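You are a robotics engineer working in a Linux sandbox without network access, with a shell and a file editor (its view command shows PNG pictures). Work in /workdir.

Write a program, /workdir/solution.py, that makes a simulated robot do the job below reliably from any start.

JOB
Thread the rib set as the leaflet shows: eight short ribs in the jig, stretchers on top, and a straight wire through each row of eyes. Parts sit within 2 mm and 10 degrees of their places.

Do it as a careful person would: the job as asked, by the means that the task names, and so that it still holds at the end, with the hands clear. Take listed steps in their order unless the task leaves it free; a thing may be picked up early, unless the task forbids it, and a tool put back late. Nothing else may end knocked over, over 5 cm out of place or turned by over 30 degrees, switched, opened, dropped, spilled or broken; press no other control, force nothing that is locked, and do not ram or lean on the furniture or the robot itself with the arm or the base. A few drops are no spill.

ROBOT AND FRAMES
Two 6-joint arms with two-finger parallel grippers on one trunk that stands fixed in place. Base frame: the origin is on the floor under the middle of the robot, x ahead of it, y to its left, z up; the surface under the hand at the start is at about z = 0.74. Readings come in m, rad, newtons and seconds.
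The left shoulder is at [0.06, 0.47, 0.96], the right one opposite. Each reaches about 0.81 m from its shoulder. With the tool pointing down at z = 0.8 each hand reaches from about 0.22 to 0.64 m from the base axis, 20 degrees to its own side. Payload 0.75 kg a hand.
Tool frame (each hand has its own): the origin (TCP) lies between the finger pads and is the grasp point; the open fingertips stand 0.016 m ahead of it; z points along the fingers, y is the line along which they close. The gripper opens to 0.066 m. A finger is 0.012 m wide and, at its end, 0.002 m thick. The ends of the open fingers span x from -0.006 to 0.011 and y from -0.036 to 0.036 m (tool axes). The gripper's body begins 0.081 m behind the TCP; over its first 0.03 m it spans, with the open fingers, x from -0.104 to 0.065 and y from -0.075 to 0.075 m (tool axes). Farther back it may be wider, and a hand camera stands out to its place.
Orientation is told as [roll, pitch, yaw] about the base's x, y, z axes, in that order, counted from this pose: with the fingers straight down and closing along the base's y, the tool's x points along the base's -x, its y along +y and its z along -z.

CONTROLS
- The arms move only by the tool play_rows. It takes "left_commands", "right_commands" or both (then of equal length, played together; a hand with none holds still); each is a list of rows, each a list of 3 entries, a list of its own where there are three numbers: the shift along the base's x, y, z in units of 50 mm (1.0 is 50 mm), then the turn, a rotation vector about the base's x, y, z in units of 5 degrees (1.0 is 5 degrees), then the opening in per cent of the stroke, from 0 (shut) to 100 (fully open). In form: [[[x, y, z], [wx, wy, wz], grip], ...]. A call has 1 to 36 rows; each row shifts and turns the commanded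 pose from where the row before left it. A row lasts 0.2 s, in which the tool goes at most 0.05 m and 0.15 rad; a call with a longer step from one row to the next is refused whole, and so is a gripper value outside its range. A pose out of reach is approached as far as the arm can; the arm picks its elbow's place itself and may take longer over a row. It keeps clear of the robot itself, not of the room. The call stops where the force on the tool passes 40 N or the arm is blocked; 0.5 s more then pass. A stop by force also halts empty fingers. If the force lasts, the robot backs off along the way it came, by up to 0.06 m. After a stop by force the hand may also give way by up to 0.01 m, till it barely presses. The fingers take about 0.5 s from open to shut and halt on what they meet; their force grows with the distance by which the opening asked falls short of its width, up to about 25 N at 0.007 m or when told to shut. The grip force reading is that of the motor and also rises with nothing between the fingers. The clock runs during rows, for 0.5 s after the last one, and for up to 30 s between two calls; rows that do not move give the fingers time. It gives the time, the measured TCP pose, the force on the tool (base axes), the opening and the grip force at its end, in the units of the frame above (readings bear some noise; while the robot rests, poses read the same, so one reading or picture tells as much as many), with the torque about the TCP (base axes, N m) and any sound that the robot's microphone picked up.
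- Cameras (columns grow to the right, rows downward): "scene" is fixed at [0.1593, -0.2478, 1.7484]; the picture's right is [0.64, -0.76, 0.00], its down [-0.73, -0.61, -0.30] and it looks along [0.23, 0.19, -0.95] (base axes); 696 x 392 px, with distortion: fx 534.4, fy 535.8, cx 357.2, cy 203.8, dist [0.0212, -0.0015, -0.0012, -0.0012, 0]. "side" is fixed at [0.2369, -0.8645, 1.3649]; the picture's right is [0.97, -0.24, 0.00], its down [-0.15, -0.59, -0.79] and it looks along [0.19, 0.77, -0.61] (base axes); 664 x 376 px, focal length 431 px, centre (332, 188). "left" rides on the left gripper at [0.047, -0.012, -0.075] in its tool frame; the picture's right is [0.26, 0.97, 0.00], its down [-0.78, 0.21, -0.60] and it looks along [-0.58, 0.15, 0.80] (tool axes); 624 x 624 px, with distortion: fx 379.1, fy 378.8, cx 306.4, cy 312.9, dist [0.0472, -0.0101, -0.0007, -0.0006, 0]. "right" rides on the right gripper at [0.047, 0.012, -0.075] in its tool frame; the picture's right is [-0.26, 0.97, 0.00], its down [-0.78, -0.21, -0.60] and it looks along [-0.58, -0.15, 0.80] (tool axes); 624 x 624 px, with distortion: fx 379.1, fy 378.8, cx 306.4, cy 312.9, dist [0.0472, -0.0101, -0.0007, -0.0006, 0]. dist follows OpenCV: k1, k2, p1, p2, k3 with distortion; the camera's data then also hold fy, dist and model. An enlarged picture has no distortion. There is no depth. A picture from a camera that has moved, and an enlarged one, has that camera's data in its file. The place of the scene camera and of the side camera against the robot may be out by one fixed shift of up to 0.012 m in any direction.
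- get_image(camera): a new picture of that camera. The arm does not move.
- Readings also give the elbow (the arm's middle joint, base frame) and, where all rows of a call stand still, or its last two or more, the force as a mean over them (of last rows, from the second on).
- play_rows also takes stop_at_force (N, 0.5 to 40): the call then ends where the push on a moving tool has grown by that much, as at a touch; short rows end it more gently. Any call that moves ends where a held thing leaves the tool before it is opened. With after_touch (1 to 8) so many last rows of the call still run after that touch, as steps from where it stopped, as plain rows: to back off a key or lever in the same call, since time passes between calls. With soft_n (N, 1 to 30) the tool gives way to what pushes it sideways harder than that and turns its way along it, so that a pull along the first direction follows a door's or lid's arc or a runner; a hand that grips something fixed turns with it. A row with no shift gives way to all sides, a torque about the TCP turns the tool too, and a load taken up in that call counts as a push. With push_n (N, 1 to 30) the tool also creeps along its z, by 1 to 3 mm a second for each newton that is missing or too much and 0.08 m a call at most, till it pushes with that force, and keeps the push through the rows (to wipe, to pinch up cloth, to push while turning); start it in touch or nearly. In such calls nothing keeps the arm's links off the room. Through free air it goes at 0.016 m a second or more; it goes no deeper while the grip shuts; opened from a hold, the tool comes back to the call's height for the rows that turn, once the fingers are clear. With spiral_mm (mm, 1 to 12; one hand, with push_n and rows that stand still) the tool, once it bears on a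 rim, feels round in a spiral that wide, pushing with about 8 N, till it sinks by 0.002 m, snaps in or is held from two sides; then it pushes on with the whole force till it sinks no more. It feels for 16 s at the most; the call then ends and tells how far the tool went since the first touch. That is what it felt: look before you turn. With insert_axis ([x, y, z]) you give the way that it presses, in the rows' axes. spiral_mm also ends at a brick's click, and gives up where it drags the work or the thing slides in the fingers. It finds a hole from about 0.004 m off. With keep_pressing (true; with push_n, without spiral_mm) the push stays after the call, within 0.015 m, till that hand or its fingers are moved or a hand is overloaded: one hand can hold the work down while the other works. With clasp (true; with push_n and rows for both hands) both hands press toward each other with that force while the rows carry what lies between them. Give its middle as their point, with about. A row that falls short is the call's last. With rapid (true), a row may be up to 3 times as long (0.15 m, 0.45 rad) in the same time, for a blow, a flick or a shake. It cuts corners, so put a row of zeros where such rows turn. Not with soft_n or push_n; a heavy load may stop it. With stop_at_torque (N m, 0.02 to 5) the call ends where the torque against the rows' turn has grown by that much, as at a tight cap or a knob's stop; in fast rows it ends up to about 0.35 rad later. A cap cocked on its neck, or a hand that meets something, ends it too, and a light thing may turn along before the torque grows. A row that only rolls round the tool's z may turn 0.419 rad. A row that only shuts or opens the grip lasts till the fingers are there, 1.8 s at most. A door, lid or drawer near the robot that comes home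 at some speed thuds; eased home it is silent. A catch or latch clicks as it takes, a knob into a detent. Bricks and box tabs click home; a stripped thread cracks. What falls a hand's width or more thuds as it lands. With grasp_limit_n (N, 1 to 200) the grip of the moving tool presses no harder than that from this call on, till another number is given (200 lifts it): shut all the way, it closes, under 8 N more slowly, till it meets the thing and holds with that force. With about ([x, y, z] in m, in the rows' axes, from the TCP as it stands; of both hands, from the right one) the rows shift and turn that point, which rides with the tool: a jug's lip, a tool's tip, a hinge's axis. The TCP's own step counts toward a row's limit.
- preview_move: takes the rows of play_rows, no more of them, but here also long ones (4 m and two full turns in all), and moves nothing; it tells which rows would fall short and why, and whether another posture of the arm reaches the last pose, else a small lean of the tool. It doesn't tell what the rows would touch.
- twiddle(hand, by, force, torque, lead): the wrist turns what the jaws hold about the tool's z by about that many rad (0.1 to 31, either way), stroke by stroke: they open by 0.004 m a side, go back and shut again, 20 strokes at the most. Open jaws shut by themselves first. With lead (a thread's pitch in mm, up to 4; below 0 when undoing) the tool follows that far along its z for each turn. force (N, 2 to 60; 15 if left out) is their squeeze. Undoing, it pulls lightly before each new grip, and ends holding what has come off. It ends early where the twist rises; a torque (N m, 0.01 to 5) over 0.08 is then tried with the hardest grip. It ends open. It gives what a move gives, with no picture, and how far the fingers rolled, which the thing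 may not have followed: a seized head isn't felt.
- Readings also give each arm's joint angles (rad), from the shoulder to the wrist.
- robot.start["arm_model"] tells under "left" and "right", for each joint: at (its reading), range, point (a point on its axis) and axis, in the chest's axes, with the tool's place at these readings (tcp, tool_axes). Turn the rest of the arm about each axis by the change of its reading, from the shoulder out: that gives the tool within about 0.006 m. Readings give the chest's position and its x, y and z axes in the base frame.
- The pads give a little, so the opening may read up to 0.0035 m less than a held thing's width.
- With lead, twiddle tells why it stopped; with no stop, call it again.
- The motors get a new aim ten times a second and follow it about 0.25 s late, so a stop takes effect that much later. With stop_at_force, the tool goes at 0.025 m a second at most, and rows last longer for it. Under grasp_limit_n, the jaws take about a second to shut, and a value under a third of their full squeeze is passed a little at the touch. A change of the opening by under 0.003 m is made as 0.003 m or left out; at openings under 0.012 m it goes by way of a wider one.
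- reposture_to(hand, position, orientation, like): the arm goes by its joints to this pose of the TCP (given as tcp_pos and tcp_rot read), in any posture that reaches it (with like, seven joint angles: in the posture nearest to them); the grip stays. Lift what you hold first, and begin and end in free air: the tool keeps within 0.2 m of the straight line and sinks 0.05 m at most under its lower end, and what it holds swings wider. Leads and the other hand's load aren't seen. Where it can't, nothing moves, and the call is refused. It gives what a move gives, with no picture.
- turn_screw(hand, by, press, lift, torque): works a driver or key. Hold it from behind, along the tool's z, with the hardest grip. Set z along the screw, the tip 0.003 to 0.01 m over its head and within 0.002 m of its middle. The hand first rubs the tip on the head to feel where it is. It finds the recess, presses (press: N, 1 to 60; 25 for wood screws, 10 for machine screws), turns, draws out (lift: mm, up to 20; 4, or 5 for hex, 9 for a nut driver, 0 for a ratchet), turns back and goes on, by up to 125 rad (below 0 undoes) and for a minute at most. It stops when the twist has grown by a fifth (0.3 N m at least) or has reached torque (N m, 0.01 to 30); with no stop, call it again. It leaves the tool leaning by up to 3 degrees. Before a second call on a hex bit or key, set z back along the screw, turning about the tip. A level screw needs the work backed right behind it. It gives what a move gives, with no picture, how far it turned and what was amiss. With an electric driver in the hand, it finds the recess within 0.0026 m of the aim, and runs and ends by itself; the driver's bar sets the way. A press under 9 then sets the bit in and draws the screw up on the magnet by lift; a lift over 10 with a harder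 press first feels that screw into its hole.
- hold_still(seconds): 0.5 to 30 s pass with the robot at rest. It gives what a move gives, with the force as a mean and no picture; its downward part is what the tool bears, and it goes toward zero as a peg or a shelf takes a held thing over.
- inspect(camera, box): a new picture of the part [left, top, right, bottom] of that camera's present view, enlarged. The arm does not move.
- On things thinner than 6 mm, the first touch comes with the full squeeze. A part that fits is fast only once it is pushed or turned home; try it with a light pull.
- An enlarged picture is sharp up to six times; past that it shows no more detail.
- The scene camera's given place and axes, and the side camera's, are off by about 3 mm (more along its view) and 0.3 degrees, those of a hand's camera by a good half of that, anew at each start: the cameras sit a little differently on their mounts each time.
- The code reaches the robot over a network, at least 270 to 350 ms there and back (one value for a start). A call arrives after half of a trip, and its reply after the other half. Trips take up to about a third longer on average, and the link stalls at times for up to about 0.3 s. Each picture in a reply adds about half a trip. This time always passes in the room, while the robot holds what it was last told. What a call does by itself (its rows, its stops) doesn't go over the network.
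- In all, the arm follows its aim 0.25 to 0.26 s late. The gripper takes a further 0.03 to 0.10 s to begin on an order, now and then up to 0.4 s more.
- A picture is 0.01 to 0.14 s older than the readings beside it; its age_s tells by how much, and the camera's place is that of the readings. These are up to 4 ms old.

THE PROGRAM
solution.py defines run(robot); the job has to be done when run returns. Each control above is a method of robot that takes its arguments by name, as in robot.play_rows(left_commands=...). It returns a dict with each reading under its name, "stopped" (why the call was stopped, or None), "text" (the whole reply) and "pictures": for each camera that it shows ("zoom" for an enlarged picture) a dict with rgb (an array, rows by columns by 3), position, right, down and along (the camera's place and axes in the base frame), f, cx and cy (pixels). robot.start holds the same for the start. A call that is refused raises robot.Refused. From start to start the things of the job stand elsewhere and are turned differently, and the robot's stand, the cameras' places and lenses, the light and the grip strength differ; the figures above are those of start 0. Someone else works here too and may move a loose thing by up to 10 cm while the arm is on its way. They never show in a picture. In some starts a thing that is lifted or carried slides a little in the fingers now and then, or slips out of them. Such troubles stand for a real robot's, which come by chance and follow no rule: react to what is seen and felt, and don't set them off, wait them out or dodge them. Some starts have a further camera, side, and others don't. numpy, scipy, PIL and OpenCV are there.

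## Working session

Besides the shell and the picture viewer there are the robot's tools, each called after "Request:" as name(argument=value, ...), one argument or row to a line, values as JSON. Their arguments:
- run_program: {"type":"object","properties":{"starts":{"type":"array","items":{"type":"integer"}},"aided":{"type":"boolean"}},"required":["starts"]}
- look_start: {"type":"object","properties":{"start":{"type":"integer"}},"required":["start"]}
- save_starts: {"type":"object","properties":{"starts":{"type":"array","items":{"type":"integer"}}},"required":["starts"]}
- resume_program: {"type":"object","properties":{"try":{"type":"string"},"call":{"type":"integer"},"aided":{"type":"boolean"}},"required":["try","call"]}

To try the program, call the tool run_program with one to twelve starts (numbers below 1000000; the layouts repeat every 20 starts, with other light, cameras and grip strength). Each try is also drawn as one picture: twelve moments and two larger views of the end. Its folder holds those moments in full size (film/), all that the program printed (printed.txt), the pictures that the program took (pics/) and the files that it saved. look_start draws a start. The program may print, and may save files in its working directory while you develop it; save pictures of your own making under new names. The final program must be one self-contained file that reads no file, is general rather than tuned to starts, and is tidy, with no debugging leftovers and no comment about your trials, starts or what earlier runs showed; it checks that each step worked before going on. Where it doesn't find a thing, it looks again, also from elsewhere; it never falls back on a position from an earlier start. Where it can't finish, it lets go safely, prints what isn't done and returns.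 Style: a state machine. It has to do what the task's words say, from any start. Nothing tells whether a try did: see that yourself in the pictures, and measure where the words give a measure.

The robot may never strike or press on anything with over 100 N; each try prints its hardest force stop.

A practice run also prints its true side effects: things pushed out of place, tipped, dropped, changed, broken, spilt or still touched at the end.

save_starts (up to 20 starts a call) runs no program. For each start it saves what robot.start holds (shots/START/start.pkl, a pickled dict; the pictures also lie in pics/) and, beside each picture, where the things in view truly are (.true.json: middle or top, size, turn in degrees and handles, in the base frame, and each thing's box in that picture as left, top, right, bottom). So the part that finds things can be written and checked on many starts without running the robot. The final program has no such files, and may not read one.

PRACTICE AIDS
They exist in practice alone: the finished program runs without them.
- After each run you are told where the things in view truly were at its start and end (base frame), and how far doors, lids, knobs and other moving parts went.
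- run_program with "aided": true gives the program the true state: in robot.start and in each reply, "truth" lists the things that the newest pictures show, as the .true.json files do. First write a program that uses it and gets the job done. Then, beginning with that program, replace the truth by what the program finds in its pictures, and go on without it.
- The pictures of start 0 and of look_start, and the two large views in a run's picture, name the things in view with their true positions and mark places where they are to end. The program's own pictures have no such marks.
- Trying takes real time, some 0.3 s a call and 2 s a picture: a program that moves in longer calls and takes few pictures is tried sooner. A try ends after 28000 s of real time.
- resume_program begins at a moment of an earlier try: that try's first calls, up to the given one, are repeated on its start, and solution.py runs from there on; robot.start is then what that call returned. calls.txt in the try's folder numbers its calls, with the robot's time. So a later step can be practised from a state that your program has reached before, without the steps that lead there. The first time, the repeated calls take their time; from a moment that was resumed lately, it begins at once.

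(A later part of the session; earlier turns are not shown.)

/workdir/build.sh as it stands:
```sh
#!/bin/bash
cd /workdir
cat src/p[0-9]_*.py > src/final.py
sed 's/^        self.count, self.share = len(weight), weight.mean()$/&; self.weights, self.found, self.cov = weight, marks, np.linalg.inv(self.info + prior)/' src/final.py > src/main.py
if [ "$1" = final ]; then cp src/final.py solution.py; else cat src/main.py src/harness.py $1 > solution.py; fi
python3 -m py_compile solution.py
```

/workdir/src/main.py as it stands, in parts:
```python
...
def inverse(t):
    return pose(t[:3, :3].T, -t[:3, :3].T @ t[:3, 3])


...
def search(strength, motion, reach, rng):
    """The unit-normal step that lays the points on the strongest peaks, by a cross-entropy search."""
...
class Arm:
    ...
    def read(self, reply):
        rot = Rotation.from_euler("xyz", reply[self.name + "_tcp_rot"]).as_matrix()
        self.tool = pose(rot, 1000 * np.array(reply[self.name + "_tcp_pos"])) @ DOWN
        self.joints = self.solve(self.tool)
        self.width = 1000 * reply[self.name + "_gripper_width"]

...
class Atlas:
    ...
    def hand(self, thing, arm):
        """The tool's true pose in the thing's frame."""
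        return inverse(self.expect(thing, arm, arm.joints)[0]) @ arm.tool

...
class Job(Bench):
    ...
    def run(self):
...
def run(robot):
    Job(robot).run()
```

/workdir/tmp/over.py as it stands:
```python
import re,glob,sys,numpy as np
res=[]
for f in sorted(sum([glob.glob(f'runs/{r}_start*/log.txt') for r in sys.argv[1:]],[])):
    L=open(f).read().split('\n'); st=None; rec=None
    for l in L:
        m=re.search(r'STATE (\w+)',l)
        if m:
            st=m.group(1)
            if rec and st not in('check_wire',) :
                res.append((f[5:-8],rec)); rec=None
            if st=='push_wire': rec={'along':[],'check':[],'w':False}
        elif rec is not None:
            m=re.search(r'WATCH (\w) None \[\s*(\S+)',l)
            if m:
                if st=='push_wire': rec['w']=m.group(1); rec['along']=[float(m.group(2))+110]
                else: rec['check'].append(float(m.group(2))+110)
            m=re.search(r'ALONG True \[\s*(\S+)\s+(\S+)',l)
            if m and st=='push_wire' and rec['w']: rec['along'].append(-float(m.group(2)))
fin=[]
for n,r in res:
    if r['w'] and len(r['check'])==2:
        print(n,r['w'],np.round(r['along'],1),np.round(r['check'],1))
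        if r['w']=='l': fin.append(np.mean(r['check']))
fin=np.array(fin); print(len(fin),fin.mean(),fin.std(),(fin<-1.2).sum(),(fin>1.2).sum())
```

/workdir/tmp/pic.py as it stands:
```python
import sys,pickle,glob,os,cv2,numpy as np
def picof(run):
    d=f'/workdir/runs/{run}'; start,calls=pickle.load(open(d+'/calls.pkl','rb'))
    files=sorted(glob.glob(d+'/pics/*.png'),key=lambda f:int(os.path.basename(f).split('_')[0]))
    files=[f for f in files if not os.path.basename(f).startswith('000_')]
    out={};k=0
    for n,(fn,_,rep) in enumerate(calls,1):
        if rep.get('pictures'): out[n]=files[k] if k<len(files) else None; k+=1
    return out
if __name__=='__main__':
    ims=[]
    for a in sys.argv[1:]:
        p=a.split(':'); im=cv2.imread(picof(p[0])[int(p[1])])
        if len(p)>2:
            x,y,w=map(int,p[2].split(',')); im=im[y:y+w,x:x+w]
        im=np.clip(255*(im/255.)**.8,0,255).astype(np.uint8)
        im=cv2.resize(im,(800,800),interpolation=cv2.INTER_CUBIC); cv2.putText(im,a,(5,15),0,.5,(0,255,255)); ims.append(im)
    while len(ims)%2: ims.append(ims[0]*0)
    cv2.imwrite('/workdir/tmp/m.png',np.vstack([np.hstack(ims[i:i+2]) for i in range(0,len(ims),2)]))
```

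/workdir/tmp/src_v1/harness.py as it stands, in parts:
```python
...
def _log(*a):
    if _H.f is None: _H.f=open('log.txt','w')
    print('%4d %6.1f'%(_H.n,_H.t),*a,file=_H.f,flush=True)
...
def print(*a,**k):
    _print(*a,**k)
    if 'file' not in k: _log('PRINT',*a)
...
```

Request:
resume_program(
  try="018_start1012",
  call=243,
  aided=true,
)

```text
start 1012: the program ran to its end; ended at 654 s after 8 calls; force stops 0; side effects: none; picture: runs/027_start1012/film.png
truly, at the start (base frame, m): threading jig middle [0.41, -0.115, 0.756], turned -90.0 degrees; short black rib middle [0.411, 0.232, 0.764], turned -88.0 degrees; short black rib middle [0.411, 0.208, 0.764], turned -88.0 degrees; short black rib middle [0.419, 0.184, 0.764], turned 92.0 degrees; short black rib middle [0.413, 0.16, 0.764], turned -88.0 degrees; short black rib middle [0.413, 0.136, 0.764], turned -88.0 degrees; short black rib middle [0.421, 0.112, 0.764], turned 92.0 degrees; short black rib middle [0.415, 0.088, 0.764], turned -88.0 degrees; short black rib middle [0.416, 0.064, 0.764], turned -88.0 degrees; straight wire middle [0.455, -0.405, 0.759], turned -126.0 degrees; straight wire middle [0.426, -0.384, 0.759], turned -126.0 degrees; long rib holder middle [0.417, 0.148, 0.754], turned -88.0 degrees; wire holder middle [0.441, -0.394, 0.75], turned -126.0 degrees; red cloth middle [0.743, 0.295, 0.761], its own corners [[0.692, 0.401, 0.755], [0.747, 0.332, 0.741], [0.676, 0.147, 0.741], [0.78, 0.347, 0.741]], 27% lying open
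truly, at the end (base frame, m): threading jig middle [0.41, -0.115, 0.756], turned -90.0 degrees; short black rib middle [0.407, -0.147, 0.765], turned -90.0 degrees; short black rib middle [0.407, -0.103, 0.765], turned -90.0 degrees; short black rib middle [0.407, -0.082, 0.765], turned -90.0 degrees; short black rib middle [0.407, -0.038, 0.765], turned -90.0 degrees; short black rib middle [0.407, -0.06, 0.765], turned -90.0 degrees; short black rib middle [0.407, -0.169, 0.765], turned -90.0 degrees; short black rib middle [0.406, -0.191, 0.765], turned -90.0 degrees; short black rib middle [0.407, -0.126, 0.765], turned -90.0 degrees; straight wire middle [0.457, -0.406, 0.759], turned -126.0 degrees; straight wire middle [0.426, -0.384, 0.758], turned -127.0 degrees; wire holder middle [0.442, -0.395, 0.75], turned -126.0 degrees; rib set leaflet middle [0.74, -0.157, 0.873], turned -82.0 degrees; white tray middle [0.745, -0.565, 0.755], turned -90.0 degrees; long rib holder middle [0.416, 0.147, 0.754], turned -88.0 degrees
{'name': 'wire holder', 'centre': [0.442, -0.395, 0.75], 'size': [0.23, 0.075, 0.021], 'yaw': -125.0, 'tilt': 0, 'foot_top_z': [0.74, 0.761]}
first True
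TROUBLE the holder comes along with the wire
calls 8 time 652.9 real 15
```

```bash
cd /workdir && cut -c1-170 runs/027_start1012/log.txt | grep -v TRUTH | head -40
```

```text
   1    0.0   fit 11 n 72 share 0.99 weak 0.99 [-1.45 5.12 6.83 |15.3 -16.6 70.4] sd [5.99 0.14 0.69 |18.4 4.1 2.2]
   1    0.0   sight wire holder ok
   1    0.0 STATE lift_wire slot None [] real 2
   2  644.8   rows r 5 w 0.3 ff 18.2 F [-0.6, -0.5, -3.2] 
   2  644.8   move r at [ 439. -366.  780.] miss [1.35 2.13 5.49 |-9.9 16.1 2.0] q [ 0.38  0.59  1.74 -0.24  1.05 -0.47]
   3  646.6   rows r 5 w 0.0 ff 17.3 F [-3.7, -1.1, 0.7] 
   3  646.6   move r at [ 456. -377.  784.] miss [2.42 -0.45 1.68 |-8.6 5.5 8.3] q [ 0.33  0.6   1.69 -0.25  1.06 -0.51]
   4  646.6   fit 11 n 78 share 0.53 weak 0.00 [-0.00 2.11 4.46 |1.1 3.8 -7.1] sd [1.00 1.09 2.07 |10.0 8.9 4.9]
   4  646.6   fit 11 n 80 share 0.99 weak 0.95 [0.00 -2.96 -5.93 |-1.5 -2.6 -7.1] sd [1.00 0.06 0.35 |9.9 3.8 1.9]
   5  650.0   rows r 10 w 0.3 ff 17.9 F [-1.3, 0.3, 3.2] 
   5  650.0   move r at [ 442. -365.  773.] miss [0.86 -0.64 -2.01 |-1.0 -6.0 0.3] q [ 0.37  0.6   1.75 -0.25  1.01 -0.47]
   6  651.2   rows r 1 w 14.1 ff 0.1 F [-2.8, -0.7, 1.8] 
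   7  652.9   rows r 4 w 14.1 ff 0.1 F [-0.6, 1.0, -2.3] 
   7  652.9   move r at [ 442. -366.  785.] miss [-0.44 0.48 -0.68 |0.3 -4.0 -0.7] q [ 0.37  0.57  1.75 -0.25  1.04 -0.48]
```

```bash
cd /workdir && cat > tmp/exp7.py <<'E'

class Exp(Job):
    bias=0
    def overhang(s): return super().overhang()+s.bias
    def push_wire(s):
        s.bias=3 if s.pushes==0 and s.row==0 and not s.bias and s.force else 0
        if s.bias: _log('FORCED OVERSHOOT')
        try: return super().push_wire()
        finally: s.bias=0
    def close_on(s,arm,part,grip):
        g=arm.grip
        def grip_(o):
            if o==0: _log('SKEW',part.name,'%.1f'%(1e3*(inverse(s.atlas.hand(part.thing,arm))@part.place)[1,0]))
            g(o)
        arm.grip=grip_
        try: super().close_on(arm,part,grip)
        finally: arm.grip=g
def _main(robot):
    j=Exp(robot); j.force=True; j.run()
E
./build.sh tmp/exp7.py
```

```text
(no output)
```

Request:
run_program(
  starts=[77154,1012,26,46,66,22,28,31,37,40],
  aided=true,
)

```text
start 77154: the program ran to its end; ended at 1025 s after 404 calls; force stops 0; side effects: none; picture: runs/028_start77154/film.png
truly, at the start (base frame, m): threading jig middle [0.41, -0.115, 0.756], turned -90.0 degrees; short black rib middle [0.407, 0.229, 0.764], turned -90.0 degrees; short black rib middle [0.407, 0.205, 0.764], turned -90.0 degrees; short black rib middle [0.413, 0.181, 0.764], turned 90.0 degrees; short black rib middle [0.407, 0.157, 0.764], turned -90.0 degrees; short black rib middle [0.407, 0.133, 0.764], turned -90.0 degrees; short black rib middle [0.413, 0.109, 0.764], turned 90.0 degrees; short black rib middle [0.407, 0.085, 0.764], turned -90.0 degrees; short black rib middle [0.407, 0.061, 0.764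], turned -90.0 degrees; straight wire middle [0.471, -0.403, 0.759], turned -80.0 degrees; straight wire middle [0.435, -0.409, 0.759], turned -80.0 degrees; long rib holder middle [0.41, 0.145, 0.754], turned -90.0 degrees
truly, at the end (base frame, m): threading jig middle [0.41, -0.115, 0.756], turned -90.0 degrees; short black rib middle [0.407, -0.148, 0.765], turned -90.0 degrees; short black rib middle [0.407, -0.17, 0.765], turned -90.0 degrees; short black rib middle [0.407, -0.082, 0.765], turned -90.0 degrees; short black rib middle [0.406, -0.038, 0.765], turned -90.0 degrees; short black rib middle [0.407, -0.104, 0.765], turned -90.0 degrees; short black rib middle [0.407, -0.192, 0.765], turned -90.0 degrees; short black rib middle [0.407, -0.06, 0.765], turned -90.0 degrees; short black rib middle [0.407, -0.126, 0.765], turned -90.0 degrees; straight wire middle [0.545, -0.115, 0.762], turned -90.0 degrees; straight wire middle [0.295, -0.115, 0.767], turned -90.0 degrees; wire holder middle [0.455, -0.405, 0.75], turned -81.0 degrees; long rib holder middle [0.41, 0.146, 0.754], turned -90.0 degrees
calls 404 time 1025.1 real 1146

start 1012: the program ran to its end; ended at 1194 s after 442 calls; force stops 0; side effects: none; picture: runs/028_start1012/film.png
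truly, at the start (base frame, m): threading jig middle [0.41, -0.115, 0.756], turned -90.0 degrees; short black rib middle [0.411, 0.232, 0.764], turned -88.0 degrees; short black rib middle [0.411, 0.208, 0.764], turned -88.0 degrees; short black rib middle [0.419, 0.184, 0.764], turned 92.0 degrees; short black rib middle [0.413, 0.16, 0.764], turned -88.0 degrees; short black rib middle [0.413, 0.136, 0.764], turned -88.0 degrees; short black rib middle [0.421, 0.112, 0.764], turned 92.0 degrees; short black rib middle [0.415, 0.088, 0.764], turned -88.0 degrees; short black rib middle [0.416, 0.064, 0.764], turned -88.0 degrees; straight wire middle [0.455, -0.405, 0.759], turned -126.0 degrees; straight wire middle [0.426, -0.384, 0.759], turned -126.0 degrees; long rib holder middle [0.417, 0.148, 0.754], turned -88.0 degrees; wire holder middle [0.441, -0.394, 0.75], turned -126.0 degrees; red cloth middle [0.743, 0.295, 0.761], its own corners [[0.692, 0.401, 0.755], [0.747, 0.332, 0.741], [0.676, 0.147, 0.741], [0.78, 0.347, 0.741]], 27% lying open
truly, at the end (base frame, m): threading jig middle [0.41, -0.115, 0.756], turned -90.0 degrees; short black rib middle [0.407, -0.148, 0.765], turned -90.0 degrees; short black rib middle [0.407, -0.17, 0.765], turned -90.0 degrees; short black rib middle [0.406, -0.082, 0.765], turned -90.0 degrees; short black rib middle [0.407, -0.038, 0.765], turned -90.0 degrees; short black rib middle [0.406, -0.104, 0.765], turned -90.0 degrees; short black rib middle [0.407, -0.192, 0.765], turned -90.0 degrees; short black rib middle [0.407, -0.06, 0.765], turned -90.0 degrees; short black rib middle [0.407, -0.126, 0.765], turned -90.0 degrees; straight wire middle [0.295, -0.116, 0.767], turned 90.0 degrees; straight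 wire middle [0.545, -0.115, 0.762], turned 90.0 degrees; wire holder middle [0.441, -0.394, 0.75], turned -126.0 degrees; long rib holder middle [0.416, 0.146, 0.754], turned -87.0 degrees
Setback: the jig is not where it was.
Setback: the jig is not where it was.
Setback: the jig is not where it was.
calls 442 time 1194.1 real 1288

start 26: the program ran to its end; ended at 1097 s after 420 calls; force stops 0; side effects: none; picture: runs/028_start26/film.png
truly, at the start (base frame, m): threading jig middle [0.46, -0.115, 0.756], turned -90.0 degrees; short black rib middle [0.457, 0.229, 0.764], turned -90.0 degrees; short black rib middle [0.457, 0.205, 0.764], turned -90.0 degrees; short black rib middle [0.463, 0.181, 0.764], turned 90.0 degrees; short black rib middle [0.457, 0.157, 0.764], turned -90.0 degrees; short black rib middle [0.457, 0.133, 0.764], turned -90.0 degrees; short black rib middle [0.463, 0.109, 0.764], turned 90.0 degrees; short black rib middle [0.457, 0.085, 0.764], turned -90.0 degrees; short black rib middle [0.457, 0.061, 0.764], turned -90.0 degrees; straight wire middle [0.457, -0.378, 0.759], turned -92.0 degrees; straight wire middle [0.421, -0.376, 0.759], turned -92.0 degrees; long rib holder middle [0.46, 0.145, 0.754], turned -90.0 degrees; wire holder middle [0.439, -0.377, 0.75], turned -92.0 degrees; rib set leaflet middle [0.78, -0.097, 0.873], turned -92.0 degrees
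truly, at the end (base frame, m): threading jig middle [0.46, -0.115, 0.756], turned -90.0 degrees; short black rib middle [0.457, -0.082, 0.765], turned -90.0 degrees; short black rib middle [0.457, -0.104, 0.765], turned -90.0 degrees; short black rib middle [0.457, -0.126, 0.765], turned -90.0 degrees; short black rib middle [0.457, -0.148, 0.765], turned -90.0 degrees; short black rib middle [0.456, -0.06, 0.765], turned -90.0 degrees; short black rib middle [0.457, -0.17, 0.765], turned -90.0 degrees; short black rib middle [0.457, -0.038, 0.765], turned -90.0 degrees; short black rib middle [0.457, -0.192, 0.765], turned -90.0 degrees; straight wire middle [0.595, -0.115, 0.762], turned -90.0 degrees; straight wire middle [0.345, -0.116, 0.767], turned -90.0 degrees; wire holder middle [0.439, -0.377, 0.75], turned -92.0 degrees; long rib holder middle [0.46, 0.144, 0.754], turned -90.0 degrees
Setback: the wire is not where it was.
calls 420 time 1096.5 real 1143

start 46: the program ran to its end; ended at 1165 s after 450 calls; force stops 0; side effects: none; picture: runs/028_start46/film.png
truly, at the start (base frame, m): threading jig middle [0.46, -0.115, 0.756], turned -90.0 degrees; short black rib middle [0.457, 0.229, 0.764], turned -90.0 degrees; short black rib middle [0.457, 0.205, 0.764], turned -90.0 degrees; short black rib middle [0.463, 0.181, 0.764], turned 90.0 degrees; short black rib middle [0.457, 0.157, 0.764], turned -90.0 degrees; short black rib middle [0.457, 0.133, 0.764], turned -90.0 degrees; short black rib middle [0.463, 0.109, 0.764], turned 90.0 degrees; short black rib middle [0.457, 0.085, 0.764], turned -90.0 degrees; short black rib middle [0.457, 0.061, 0.764], turned -90.0 degrees; straight wire middle [0.457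, -0.378, 0.759], turned -92.0 degrees; straight wire middle [0.421, -0.376, 0.759], turned -92.0 degrees; long rib holder middle [0.46, 0.145, 0.754], turned -90.0 degrees; wire holder middle [0.439, -0.377, 0.75], turned -92.0 degrees; rib set leaflet middle [0.78, -0.097, 0.873], turned -92.0 degrees
truly, at the end (base frame, m): threading jig middle [0.46, -0.115, 0.756], turned -90.0 degrees; short black rib middle [0.457, -0.148, 0.765], turned -90.0 degrees; short black rib middle [0.456, -0.104, 0.765], turned -90.0 degrees; short black rib middle [0.457, -0.082, 0.765], turned -90.0 degrees; short black rib middle [0.457, -0.126, 0.765], turned -90.0 degrees; short black rib middle [0.457, -0.06, 0.765], turned -90.0 degrees; short black rib middle [0.457, -0.192, 0.765], turned -90.0 degrees; short black rib middle [0.457, -0.038, 0.765], turned -90.0 degrees; short black rib middle [0.457, -0.17, 0.765], turned -90.0 degrees; straight wire middle [0.595, -0.114, 0.762], turned -90.0 degrees; straight wire middle [0.345, -0.115, 0.767], turned -90.0 degrees; wire holder middle [0.437, -0.377, 0.75], turned -92.0 degrees; long rib holder middle [0.46, 0.144, 0.754], turned -90.0 degrees
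calls 450 time 1165.3 real 1207

start 66: the program ran to its end; ended at 1088 s after 412 calls; force stops 0; side effects: none; picture: runs/028_start66/film.png
truly, at the start (base frame, m): threading jig middle [0.46, -0.115, 0.756], turned -90.0 degrees; short black rib middle [0.457, 0.229, 0.764], turned -90.0 degrees; short black rib middle [0.457, 0.205, 0.764], turned -90.0 degrees; short black rib middle [0.463, 0.181, 0.764], turned 90.0 degrees; short black rib middle [0.457, 0.157, 0.764], turned -90.0 degrees; short black rib middle [0.457, 0.133, 0.764], turned -90.0 degrees; short black rib middle [0.463, 0.109, 0.764], turned 90.0 degrees; short black rib middle [0.457, 0.085, 0.764], turned -90.0 degrees; short black rib middle [0.457, 0.061, 0.764], turned -90.0 degrees; straight wire middle [0.457, -0.378, 0.759], turned -92.0 degrees; straight wire middle [0.421, -0.376, 0.759], turned -92.0 degrees; long rib holder middle [0.46, 0.145, 0.754], turned -90.0 degrees; wire holder middle [0.439, -0.377, 0.75], turned -92.0 degrees
truly, at the end (base frame, m): threading jig middle [0.46, -0.115, 0.756], turned -90.0 degrees; short black rib middle [0.456, -0.082, 0.765], turned -90.0 degrees; short black rib middle [0.457, -0.148, 0.765], turned -90.0 degrees; short black rib middle [0.456, -0.104, 0.765], turned -90.0 degrees; short black rib middle [0.457, -0.126, 0.765], turned -90.0 degrees; short black rib middle [0.457, -0.06, 0.765], turned -90.0 degrees; short black rib middle [0.457, -0.17, 0.765], turned -90.0 degrees; short black rib middle [0.456, -0.038, 0.765], turned -90.0 degrees; short black rib middle [0.457, -0.192, 0.765], turned -90.0 degrees; straight wire middle [0.345, -0.115, 0.767], turned 90.0 degrees; straight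 wire middle [0.595, -0.115, 0.762], turned 90.0 degrees; wire holder middle [0.436, -0.377, 0.75], turned -92.0 degrees; long rib holder middle [0.46, 0.147, 0.754], turned -90.0 degrees
calls 412 time 1087.5 real 1187

start 22: the program ran to its end; ended at 1066 s after 404 calls; force stops 0; side effects: none; picture: runs/028_start22/film.png
truly, at the start (base frame, m): threading jig middle [0.51, 0.035, 0.756], turned -90.0 degrees; short black rib middle [0.507, 0.379, 0.764], turned -90.0 degrees; short black rib middle [0.507, 0.355, 0.764], turned -90.0 degrees; short black rib middle [0.513, 0.331, 0.764], turned 90.0 degrees; short black rib middle [0.507, 0.307, 0.764], turned -90.0 degrees; short black rib middle [0.507, 0.283, 0.764], turned -90.0 degrees; short black rib middle [0.513, 0.259, 0.764], turned 90.0 degrees; short black rib middle [0.507, 0.235, 0.764], turned -90.0 degrees; short black rib middle [0.507, 0.211, 0.764], turned -90.0 degrees; straight wire middle [0.566, -0.255, 0.759], turned -72.0 degrees; straight wire middle [0.532, -0.267, 0.759], turned -72.0 degrees; long rib holder middle [0.51, 0.295, 0.754], turned -90.0 degrees; wire holder middle [0.549, -0.261, 0.75], turned -72.0 degrees
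truly, at the end (base frame, m): threading jig middle [0.51, 0.035, 0.756], turned -90.0 degrees; short black rib middle [0.507, 0.09, 0.765], turned -90.0 degrees; short black rib middle [0.507, 0.068, 0.765], turned -90.0 degrees; short black rib middle [0.506, 0.112, 0.765], turned -90.0 degrees; short black rib middle [0.507, 0.046, 0.765], turned -90.0 degrees; short black rib middle [0.506, -0.042, 0.765], turned -90.0 degrees; short black rib middle [0.506, -0.02, 0.765], turned -90.0 degrees; short black rib middle [0.507, 0.024, 0.765], turned -90.0 degrees; short black rib middle [0.507, 0.002, 0.765], turned -90.0 degrees; straight wire middle [0.645, 0.036, 0.762], turned -90.0 degrees; straight wire middle [0.395, 0.035, 0.767], turned -90.0 degrees; long rib holder middle [0.51, 0.297, 0.754], turned -90.0 degrees; wire holder middle [0.544, -0.262, 0.75], turned -72.0 degrees
calls 404 time 1065.4 real 1089

start 28: the program ran to its end; ended at 950 s after 356 calls; force stops 0; side effects: none; picture: runs/028_start28/film.png
truly, at the start (base frame, m): threading jig middle [0.479, 0.038, 0.756], turned -102.0 degrees; short black rib middle [0.457, 0.379, 0.764], turned -90.0 degrees; short black rib middle [0.457, 0.355, 0.764], turned -90.0 degrees; short black rib middle [0.463, 0.331, 0.764], turned 90.0 degrees; short black rib middle [0.457, 0.307, 0.764], turned -90.0 degrees; short black rib middle [0.457, 0.283, 0.764], turned -90.0 degrees; short black rib middle [0.463, 0.259, 0.764], turned 90.0 degrees; short black rib middle [0.457, 0.235, 0.764], turned -90.0 degrees; short black rib middle [0.457, 0.211, 0.764], turned -90.0 degrees; straight wire middle [0.519, -0.264, 0.759], turned -68.0 degrees; straight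 wire middle [0.486, -0.277, 0.759], turned -68.0 degrees; long rib holder middle [0.46, 0.295, 0.754], turned -90.0 degrees; wire holder middle [0.503, -0.27, 0.75], turned -68.0 degrees
truly, at the end (base frame, m): threading jig middle [0.479, 0.038, 0.756], turned -102.0 degrees; short black rib middle [0.482, 0.071, 0.765], turned -102.0 degrees; short black rib middle [0.478, 0.05, 0.765], turned -102.0 degrees; short black rib middle [0.487, 0.092, 0.765], turned -102.0 degrees; short black rib middle [0.474, 0.028, 0.765], turned -102.0 degrees; short black rib middle [0.469, 0.007, 0.765], turned -102.0 degrees; short black rib middle [0.491, 0.115, 0.765], turned -102.0 degrees; short black rib middle [0.465, -0.015, 0.765], turned -102.0 degrees; short black rib middle [0.46, -0.036, 0.765], turned -102.0 degrees; straight wire middle [0.611, 0.011, 0.762], turned -102.0 degrees; straight wire middle [0.366, 0.06, 0.767], turned -102.0 degrees; long rib holder middle [0.46, 0.298, 0.754], turned -90.0 degrees; wire holder middle [0.5, -0.272, 0.75], turned -68.0 degrees; red rosette middle [0.485, -0.775, 0.76], turned -90.0 degrees
Setback: the wire is not where it was.
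calls 356 time 950.3 real 986

start 31: the program ran to its end; ended at 1022 s after 392 calls; force stops 0; side effects: none; picture: runs/028_start31/film.png
truly, at the start (base frame, m): threading jig middle [0.46, -0.065, 0.756], turned -90.0 degrees; short black rib middle [0.456, 0.279, 0.764], turned -90.0 degrees; short black rib middle [0.457, 0.255, 0.764], turned -90.0 degrees; short black rib middle [0.463, 0.231, 0.764], turned 90.0 degrees; short black rib middle [0.457, 0.207, 0.764], turned -90.0 degrees; short black rib middle [0.457, 0.183, 0.764], turned -90.0 degrees; short black rib middle [0.463, 0.159, 0.764], turned 90.0 degrees; short black rib middle [0.457, 0.135, 0.764], turned -90.0 degrees; short black rib middle [0.457, 0.111, 0.764], turned -90.0 degrees; straight wire middle [0.481, -0.362, 0.759], turned -112.0 degrees; straight wire middle [0.448, -0.349, 0.759], turned -112.0 degrees; long rib holder middle [0.46, 0.195, 0.754], turned -90.0 degrees; wire holder middle [0.465, -0.356, 0.75], turned -112.0 degrees
truly, at the end (base frame, m): threading jig middle [0.46, -0.065, 0.756], turned -90.0 degrees; short black rib middle [0.457, 0.012, 0.765], turned -90.0 degrees; short black rib middle [0.457, -0.075, 0.765], turned -90.0 degrees; short black rib middle [0.457, -0.098, 0.765], turned -90.0 degrees; short black rib middle [0.457, -0.01, 0.765], turned -90.0 degrees; short black rib middle [0.457, -0.12, 0.765], turned -90.0 degrees; short black rib middle [0.457, -0.142, 0.765], turned -90.0 degrees; short black rib middle [0.457, -0.054, 0.765], turned -90.0 degrees; short black rib middle [0.457, -0.032, 0.765], turned -90.0 degrees; straight wire middle [0.345, -0.065, 0.767], turned 90.0 degrees; straight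 wire middle [0.595, -0.064, 0.762], turned 90.0 degrees; wire holder middle [0.464, -0.355, 0.75], turned -112.0 degrees; long rib holder middle [0.46, 0.195, 0.754], turned -90.0 degrees
calls 392 time 1021.5 real 1110

start 37: the program ran to its end; ended at 1025 s after 406 calls; force stops 0; side effects: none; picture: runs/028_start37/film.png
truly, at the start (base frame, m): threading jig middle [0.41, -0.115, 0.756], turned -90.0 degrees; short black rib middle [0.407, 0.229, 0.764], turned -90.0 degrees; short black rib middle [0.407, 0.205, 0.764], turned -90.0 degrees; short black rib middle [0.413, 0.181, 0.764], turned 90.0 degrees; short black rib middle [0.407, 0.157, 0.764], turned -90.0 degrees; short black rib middle [0.407, 0.133, 0.764], turned -90.0 degrees; short black rib middle [0.413, 0.109, 0.764], turned 90.0 degrees; short black rib middle [0.407, 0.085, 0.764], turned -90.0 degrees; short black rib middle [0.407, 0.061, 0.764], turned -90.0 degrees; straight wire middle [0.427, -0.398, 0.759], turned -90.0 degrees; straight wire middle [0.391, -0.398, 0.759], turned -90.0 degrees; long rib holder middle [0.41, 0.145, 0.754], turned -90.0 degrees; wire holder middle [0.409, -0.398, 0.75], turned -90.0 degrees
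truly, at the end (base frame, m): threading jig middle [0.41, -0.115, 0.756], turned -90.0 degrees; short black rib middle [0.407, -0.148, 0.765], turned -90.0 degrees; short black rib middle [0.407, -0.17, 0.765], turned -90.0 degrees; short black rib middle [0.407, -0.104, 0.765], turned -90.0 degrees; short black rib middle [0.407, -0.082, 0.765], turned -90.0 degrees; short black rib middle [0.407, -0.038, 0.765], turned -90.0 degrees; short black rib middle [0.407, -0.192, 0.765], turned -90.0 degrees; short black rib middle [0.406, -0.06, 0.765], turned -90.0 degrees; short black rib middle [0.407, -0.126, 0.765], turned -90.0 degrees; straight wire middle [0.545, -0.115, 0.762], turned -90.0 degrees; straight wire middle [0.295, -0.115, 0.767], turned -90.0 degrees; wire holder middle [0.406, -0.398, 0.75], turned -91.0 degrees; long rib holder middle [0.41, 0.143, 0.754], turned -89.0 degrees
calls 406 time 1025.2 real 1090

start 40: the program ran to its end; ended at 1054 s after 408 calls; force stops 0; side effects: none; picture: runs/028_start40/film.png
truly, at the start (base frame, m): threading jig middle [0.41, -0.115, 0.756], turned -90.0 degrees; short black rib middle [0.407, 0.229, 0.764], turned -90.0 degrees; short black rib middle [0.407, 0.205, 0.764], turned -90.0 degrees; short black rib middle [0.413, 0.181, 0.764], turned 90.0 degrees; short black rib middle [0.407, 0.157, 0.764], turned -90.0 degrees; short black rib middle [0.407, 0.133, 0.764], turned -90.0 degrees; short black rib middle [0.413, 0.109, 0.764], turned 90.0 degrees; short black rib middle [0.407, 0.085, 0.764], turned -90.0 degrees; short black rib middle [0.407, 0.061, 0.764], turned -90.0 degrees; straight wire middle [0.401, -0.405, 0.759], turned -110.0 degrees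; straight wire middle [0.367, -0.392, 0.759], turned -110.0 degrees; wire holder middle [0.384, -0.399, 0.75], turned -110.0 degrees; long rib holder middle [0.41, 0.145, 0.754], turned -90.0 degrees; rib set leaflet middle [0.742, -0.116, 0.873], turned -81.0 degrees
truly, at the end (base frame, m): threading jig middle [0.41, -0.115, 0.756], turned -90.0 degrees; short black rib middle [0.407, -0.148, 0.765], turned -90.0 degrees; short black rib middle [0.407, -0.17, 0.765], turned -90.0 degrees; short black rib middle [0.407, -0.082, 0.765], turned -90.0 degrees; short black rib middle [0.406, -0.038, 0.765], turned -90.0 degrees; short black rib middle [0.407, -0.126, 0.765], turned -90.0 degrees; short black rib middle [0.407, -0.192, 0.765], turned -90.0 degrees; short black rib middle [0.406, -0.06, 0.765], turned -90.0 degrees; short black rib middle [0.407, -0.104, 0.765], turned -90.0 degrees; straight wire middle [0.295, -0.114, 0.767], turned 90.0 degrees; straight wire middle [0.545, -0.115, 0.762], turned 90.0 degrees; wire holder middle [0.385, -0.399, 0.75], turned -110.0 degrees; long rib holder middle [0.41, 0.145, 0.754], turned -89.0 degrees
calls 408 time 1054.0 real 1102
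```

```bash
cd /workdir && for f in runs/028_start*/log.txt; do echo -n "$(dirname $f | cut -d_ -f2): "; grep "SKEW wire" $f | awk '{printf "%s ",$NF}'; echo -n " | "; grep -A8 "STATE lift_wire" $f | grep " fit " | awk '{printf "n%s:%s ",$6,$8}'; echo; done; python3 tmp/over.py 028 | tail -32; for s in 1012 26 28; do echo == $s; grep -B7 "PRINT Setback" runs/028_start$s/log.txt | grep -v TRUTH | cut -c1-160; done
```

```text
start1012: -0.3 1.9  | n73:0.99 n77:0.00 n74:0.99 n66:0.00 
start22: 3.1 0.6  | n74:0.99 n67:0.00 
start26: 0.3 -1.4  | n73:0.99 n77:0.00 n74:0.99 n66:0.00 
start28: -3.8 -0.5  | n74:0.99 n78:0.00 n76:0.99 n67:0.00 
start31: 3.4 3.8  | n74:0.99 n79:0.00 n74:0.99 n66:0.00 
start37: 2.3 5.9  | n78:0.99 n82:0.00 n76:0.99 n70:0.00 
start40: 0.1 -2.9  | n78:0.99 n82:0.00 n77:0.99 n70:0.00 
start46: 0.8 -1.9  | n77:0.99 n81:0.00 n78:0.99 
start66: -2.2 -1.9  | n77:0.99 n81:0.00 n76:0.99 n69:0.00 
start77154: 0.8 -2.5  | n77:0.99 n80:0.00 n77:0.99 n70:0.00 
028_start1012 l [ 4.5 -1.6 -2.4] [-2.5 -2.2]
028_start1012 r [-1.9 -2.  -0.4] [-0.7 -0. ]
028_start1012 l [5.4 0.6] [0.6 0.6]
028_start22 l [ 3.9 -0.2 -1.3 -3.4] [-4.1 -4.5]
028_start22 r [-4.2 -4.1 -1.5 -0.7] [-1.5 -0.4]
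028_start22 l [4.5 2.2 0.6] [0.1 0.2]
028_start26 l [4.3 3.2 0.2] [-0.2  0.7]
028_start26 l [4.  1.4 0.3] [0.5 1. ]
028_start28 l [2.1 1.  1.2 1.3 0.4] [-0.3  0.2]
028_start28 l [5.4 1.8 0.7] [0.7 0.8]
028_start31 l [ 3.7  0.3 -2.  -3.2] [-3.2 -2.8]
028_start31 r [-3.  -2.7 -0.6] [-0.9 -0.2]
028_start31 l [ 4.8  2.2 -0.2] [-0.   0.1]
028_start37 l [ 5.7 -0.4 -2.3] [-2.3 -2. ]
028_start37 r [-1.9 -1.6 -1.5 -0.4] [-0.9 -0.1]
028_start37 l [8.4 0.3] [ 0.6 -0.1]
028_start40 l [ 5.  -2.1 -2.2 -2.  -2.4] [-2.6 -2.2]
028_start40 r [-2.2 -2.4 -1.  -0.4] [-0.8 -0.2]
028_start40 l [ 4.4  2.3 -0.8] [-0.7 -0.8]
028_start46 l [ 4.4 -1.  -2.3] [-2.8 -2.3]
028_start46 r [-2.4 -2.6 -0.5] [-1.  -0.5]
028_start46 l [ 4.9  2.   1.   0.8 -1.8] [-2.1 -2.2]
028_start46 r [-2.2 -2.4 -2.2 -0.2] [ 0.5 -0. ]
028_start66 l [ 2.9  0.8 -2.8] [-3.3 -2.5]
028_start66 r [-2.9 -2.6 -1.  -0.6] [-0.6 -0.3]
028_start66 l [ 3.3  2.7 -0.4] [-0.5 -0.3]
028_start77154 l [ 4.9 -1.  -2.6] [-2.5 -2.2]
028_start77154 r [-2.2 -2.2 -2.  -1.   0.2] [-0.2  0.5]
028_start77154 l [ 3.8  3.2 -0.4] [-0.6 -0.2]
20 -1.1552499999999992 1.4979565038745284 9 0
== 1012
 127  357.4   rows r 14 w 1.8 ff 33.7 F [-0.7, -0.2, 0.9] 
 127  357.4   travel r at [ 342. -114.  803.] miss [-0.11 0.76 -0.98 |1.7 2.5 3.3] q [ 1.1   0.49  1.93 -0.89  0.63  1.74]
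 128  357.4   fit RIB n 50 share 0.82 weak 0.67 [-0.00 -0.24 0.74 |-46.5 6.7 1.3] sd [1.00 0.37 1.61 |19.5 17.2 4.2]
 128  357.4   load in jig [-115.68  -10.09   51.64  134.32  -10.58   50.84] roll 0.0
 128  357.4   fit 98 n 32 share 0.81 weak 0.67 [-0.46 -0.03 -0.56 |-0.0 0.5 0.4] sd [0.18 0.31 0.39 |2.6 3.0 2.0]
 128  357.4   sight jig FAILED
 128  357.4 PRINT Setback: the jig is not where it was.
--
 133  380.4   rows r 18 w 1.8 ff 33.1 F [-0.3, -0.8, 1.4] 
 133  380.4   travel r at [ 343. -116.  802.] miss [-0.06 -0.37 -0.26 |-1.0 -1.8 0.6] q [ 1.1   0.49  1.93 -0.91  0.62  1.75]
 134  380.4   fit RIB n 50 share 0.80 weak 0.65 [-0.00 -0.22 -0.03 |-51.7 6.0 0.6] sd [1.00 0.37 1.62 |19.6 17.2 4.1]
 134  380.4   load in jig [-115.06  -11.4    49.93  134.94  -11.25   50.38] roll 0.1
 134  380.4   fit 98 n 34 share 0.83 weak 0.68 [-0.24 0.17 -0.71 |0.6 0.2 0.2] sd [0.18 0.31 0.38 |2.6 3.0 2.0]
 134  380.4   sight jig FAILED
 134  380.4 PRINT Setback: the jig is not where it was.
--
 139  404.0   rows r 19 w 1.8 ff 32.3 F [-0.5, -0.5, 2.0] 
 139  404.0   travel r at [ 343. -114.  801.] miss [-0.20 0.72 -0.35 |-5.6 0.2 -0.5] q [ 1.1   0.49  1.93 -0.9   0.62  1.75]
 140  404.0   fit RIB n 50 share 0.77 weak 0.45 [0.00 0.73 -1.02 |-17.2 20.9 13.3] sd [1.00 0.40 1.49 |20.2 16.8 4.7]
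 140  404.0   load in jig [-115.03  -11.09   50.12  134.93   -6.9    50.07] roll 0.3
 140  404.0   fit 98 n 33 share 0.81 weak 0.63 [-0.57 -0.32 -0.59 |0.2 0.7 -0.6] sd [0.18 0.31 0.40 |2.7 3.0 2.0]
 140  404.0   sight jig FAILED
 140  404.0 PRINT Setback: the jig is not where it was.
== 26
 304  774.8   rows l 36 w 66.0 ff 0.1 F [1.6, -1.2, 1.7] 
 305  781.3   rows l 28 w 66.0 ff 0.2 F [-3.8, 2.8, 1.5] 
 305  781.3   travel l at [586.  -8. 832.] miss [-0.56 0.88 0.24 |-3.7 1.2 4.4] q [-0.66  1.03  0.87 -0.56  0.53 -2.4 ]
 306  781.3   fit 98 n 315 share 0.83 weak 0.69 [-0.69 -0.79 0.39 |-2.3 1.3 -2.9] sd [0.06 0.13 0.37 |1.5 2.2 0.5]
 306  781.3   sight jig ok
 306  781.3   fit wire n 9 share 0.98 weak 0.97 [0.00 0.17 0.13 |-0.0 0.0 -0.0] sd [0.40 0.44 0.52 |4.0 4.0 4.0]
 306  781.3   fit wire n 9 share 1.00 weak 1.00 [0.00 0.14 0.35 |0.0 -0.1 0.1] sd [1.00 1.26 3.20 |10.0 29.9 11.9]
 306  781.3 PRINT Setback: the wire is not where it was.
== 28
 233  612.4   rows l 36 w 66.0 ff 0.1 F [-8.0, 3.6, 1.1] 
 234  616.4   rows l 16 w 66.0 ff 0.0 F [1.4, -0.2, 1.7] 
 234  616.4   travel l at [621. 112. 830.] miss [-1.55 -0.29 0.25 |1.8 -2.5 -3.2] q [-0.4   1.02  0.87 -0.79  0.89 -1.91]
 235  616.4   fit 98 n 338 share 0.73 weak 0.59 [0.41 -0.71 0.21 |-3.4 -3.6 -4.3] sd [0.06 0.14 0.38 |1.6 2.2 0.5]
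 235  616.4   sight jig ok
 235  616.4   fit wire n 9 share 0.99 weak 0.99 [0.00 0.30 0.07 |0.0 0.0 -0.1] sd [0.40 0.44 0.52 |4.0 4.0 4.0]
 235  616.4   fit wire n 9 share 1.00 weak 1.00 [0.00 0.31 0.09 |-0.0 0.1 -0.1] sd [1.00 1.26 3.20 |10.0 29.9 11.9]
 235  616.4 PRINT Setback: the wire is not where it was.
```

```bash
cd /workdir && python3 - <<'E'
import re,glob,numpy as np
L=open('runs/028_start46/log.txt').read().split('\n'); idx=[i for i,l in enumerate(L) if 'STATE push_wire' in l]
for l in L[idx[2]:idx[3]]:
    if re.search('move|ALONG|STATE',l): print(l[:120])
# counts in watch fits and lay sights over all recent runs
w=[];j=[]
for f in glob.glob('runs/01[3-6]_*/log.txt')+glob.glob('runs/028_*/log.txt'):
    st=None
    for l in open(f):
        m=re.search(r'STATE (\w+)',l)
        if m: st=m.group(1)
        m=re.search(r'fit wire n (\d+)',l)
        if m and st in('push_wire','check_wire'): w.append(int(m.group(1)))
        m=re.search(r'fit 98 n (\d+) share (\S+)',l)
        if m and st in('lay_rib','feed_wire'): j.append((int(m.group(1)),float(m.group(2))))
print('watch counts',np.bincount(np.minimum(w,20)))
j=np.array(j); print(len(j),np.histogram(j[:,0],[0,20,25,30,35,40,45,50,60,80,1000]))
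E
python3 tmp/pic.py 028_start1012:128 028_start46:394 >/dev/null 2>&1; cp runs/028_start1012/o0128_r.jpg tmp/m.jpg
```

```text
 385 1005.6 STATE push_wire slot 7 [('r', -66, 10)] real 1034
 387 1014.3   move r at [ 351. -332.  769.] miss [0.21 0.32 0.15 |0.0 1.1 -2.4] q [ 0.17  0.42  2.21  0.73  0.72 -0.36]
 388 1017.0   move r at [ 350. -310.  769.] miss [1.19 0.08 1.18 |1.0 0.4 1.8] q [ 0.23  0.43  2.2   0.75  0.7  -0.31]
 389 1019.0   move r at [ 351. -297.  769.] miss [0.36 -0.13 0.49 |-1.1 2.4 0.7] q [ 0.27  0.43  2.18  0.77  0.7  -0.28]
 390 1021.1   move r at [ 351. -282.  769.] miss [-0.19 -0.52 1.34 |-0.8 1.3 1.5] q [ 0.31  0.44  2.17  0.78  0.69 -0.25
 391 1023.1   move r at [ 352. -268.  769.] miss [-0.26 -0.82 0.98 |1.7 1.6 1.8] q [ 0.35  0.45  2.15  0.78  0.69 -0.21]
 392 1025.2   move r at [ 352. -253.  770.] miss [-0.72 -0.35 1.13 |2.3 0.9 1.8] q [ 0.39  0.46  2.12  0.78  0.68 -0.17]
 393 1027.2   move r at [ 351. -239.  770.] miss [0.41 -0.94 1.45 |3.5 1.2 4.4] q [ 0.43  0.47  2.1   0.79  0.68 -0.13]
 397 1036.8   ALONG True [-114.86   -4.9    27.6 ]
 398 1039.1   move r at [ 352. -235.  772.] miss [-0.31 -0.04 -0.15 |-2.4 2.9 5.0] q [ 0.44  0.47  2.09  0.79  0.68 -0.1
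 399 1039.1   ALONG True [-114.86   -2.05   27.59]
 400 1041.3   move r at [ 353. -234.  772.] miss [-1.12 -0.22 -0.27 |-1.5 -5.8 2.1] q [ 0.44  0.47  2.09  0.79  0.67 -0.
 401 1041.3   ALONG True [-114.86   -0.95   27.59]
 402 1043.4   move r at [ 352. -234.  771.] miss [-0.37 -0.91 0.35 |3.6 -1.5 -2.4] q [ 0.44  0.47  2.09  0.78  0.67 -0.1
 403 1043.4   ALONG True [-114.86   -0.85   27.59]
 404 1045.5   move r at [ 351. -231.  772.] miss [0.66 0.87 0.37 |-3.1 1.3 3.2] q [ 0.45  0.47  2.09  0.79  0.68 -0.11]
 405 1045.5   ALONG True [-114.86    1.75   27.58]
 406 1047.8   move r at [ 351. -243.  773.] miss [0.21 -0.67 0.64 |0.2 6.9 -3.0] q [ 0.42  0.46  2.11  0.78  0.69 -0.14]
 406 1047.8 STATE check_wire slot 7 [('r', -66, 10)] real 1100
 411 1059.4   ALONG True [-115.07    2.1    28.01]
 416 1072.8   ALONG True [-114.85    2.25   27.16]
watch counts [  0   0   0   0   0   0   0   0   0   4   0   0   0   0  36  40  22   4
  22   2 734]
984 (array([  0,   0,   0,   3,   0,   0,   1,   8,  29, 943]), array([   0,   20,   25,   30,   35,   40,   45,   50,   60,   80, 1000]))
```

View /workdir/tmp/m.jpg

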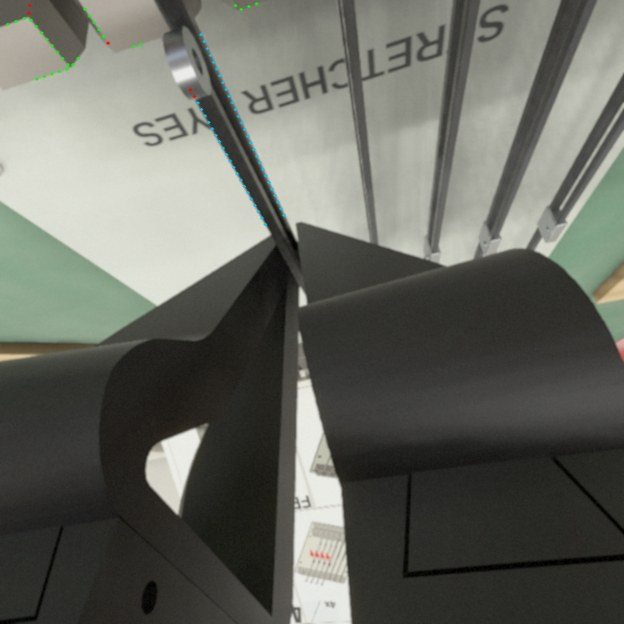

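```bash
cd /workdir && sed -n '/^class Edges/,/^def wire_end/p' src/p2_vision.py | head -75
```

```text
class Edges:
    """Points on those edges of a shape that a view should show."""

    def __init__(self, view, shape, place, others, gap=7):
        self.view = view
        a, b = apply(place, shape.edges[:, 0]), apply(place, shape.edges[:, 1])
        low, high = np.zeros(len(a)), np.ones(len(a))
        (left, top), (right, bottom) = -view.centre / view.f, ((view.width, view.height) - view.centre) / view.f
        for plane in ((0, 0, 1, -15), (1, 0, -left, 0), (-1, 0, right, 0), (0, 1, -top, 0), (0, -1, bottom, 0)):
            da, db = a @ plane[:3] + plane[3], b @ plane[:3] + plane[3]
            cross = da / np.where(da == db, 1e-9, da - db)
            low, high = np.where(da < 0, np.maximum(low, cross), low), np.where(db < 0, np.minimum(high, cross), high)
            high[(da < 0) & (db < 0)] = -1
        a, b = (a + (b - a) * low[:, None])[high > low], (a + (b - a) * high[:, None])[high > low]
        span = (b[:, :2] / b[:, 2:] - a[:, :2] / a[:, 2:]) * view.f[0]
        length = np.linalg.norm(span, axis=1)
        count = np.where(length > 4, np.maximum(1, length // gap), 0).astype(int)
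        i = np.repeat(np.arange(len(a)), count)
        part = (np.arange(len(i)) - np.repeat(np.cumsum(count) - count, count) + 0.5) / count[i]
        part = part * a[i, 2] / (part * a[i, 2] + (1 - part) * b[i, 2])
        points, normals = a[i] + (b - a)[i] * part[:, None], span[i, ::-1] * (-1, 1) / length[i, None]
        aside = np.c_[normals, np.zeros(len(i))] / view.f[0]
        at_foot = (shape.base == PLATE) & (np.abs(apply(inverse(place), points)[:, 2]) < 1e-6)
        margin = np.where(at_foot, 6, 1.5)[:, None]     # the thin plate's lower edge blurs into its upper one
        rays = np.concatenate([points / points[:, 2:] + aside * step for step in (-margin, -0.02, 0.02, margin)])
        depth, face, stuff = cast([(shape, place), *others, *view.hidden], rays)
        depth, face, stuff = depth.reshape(4, -1), face.reshape(4, -1, 3), stuff.reshape(4, -1)
        alike, flat = stuff[:-1] == stuff[1:], np.abs(face[:-1] - face[1:]).sum(2) < 0.3
        keep = (np.abs(depth[1:3].min(0) - points[:, 2]) < 0.5) & alike[0] & alike[2]
        keep &= (~alike[1] & ~at_foot) | (flat[0] & ~flat[1] & flat[2])
        keep &= USABLE[stuff[1], stuff[2]] & view.inside(view.project(points))
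        self.points, self.normals = apply(inverse(place), points[keep]), normals[keep]
        self.pixels, self.stuff = view.project(points[keep]), stuff[1:3, keep]

    def __len__(self):
        return len(self.points)

    def strength(self, reach):
        """How much of an edge of the right kind there is at each offset from -reach - 1 to reach + 1."""
        tones = self.view.across(self.pixels, self.normals, reach + 2)
        step, wanted = tones[:, 2:] - tones[:, :-2], TONE_CHANGE[self.stuff[0], self.stuff[1]]
        signed = np.einsum("ijk,ik->ij", step, wanted)
        return np.where(wanted.any(1)[:, None], signed, np.linalg.norm(step, axis=2)) / 1.73


class Ridges:
    """Points on the axis of a wire where a view should show it, as a thin bright line."""

    def __init__(self, view, shape, place, others, stations=np.arange(3 - WIRE_END, WIRE_END - 2)):
        points = np.outer(stations, (1, 0, 0))
        self.shown = view.shows(apply(place, points), others)
        self.view, self.points = view, points[self.shown]
        seen = apply(place, self.points)
        self.pixels = view.project(seen)
        along = view.project(seen + place[:3, 0]) - self.pixels
        self.normals = along[:, ::-1] * (-1, 1) / np.linalg.norm(along, axis=1, keepdims=True)
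        self.flank = np.minimum(np.rint(WIRE_RADIUS * view.f[0] / seen[:, 2] + 1.5), 12).astype(int)

    def __len__(self):
        return len(self.points)

    def strength(self, reach):
        """How much brighter than both its flanks each offset from -reach - 1 to reach + 1 is."""
        light = self.view.across(self.pixels, self.normals, reach + 13) @ (-0.5, 0, 1.5)     # steel is bluer than wood
        rows, at = np.arange(len(light))[:, None], np.arange(12, 2 * reach + 15)
        flanks = [light[rows, at + way * self.flank[:, None]] for way in (-1, 1)]
        return light[:, at] - np.maximum(*flanks)


def wire_end(view, place, way, others):
```

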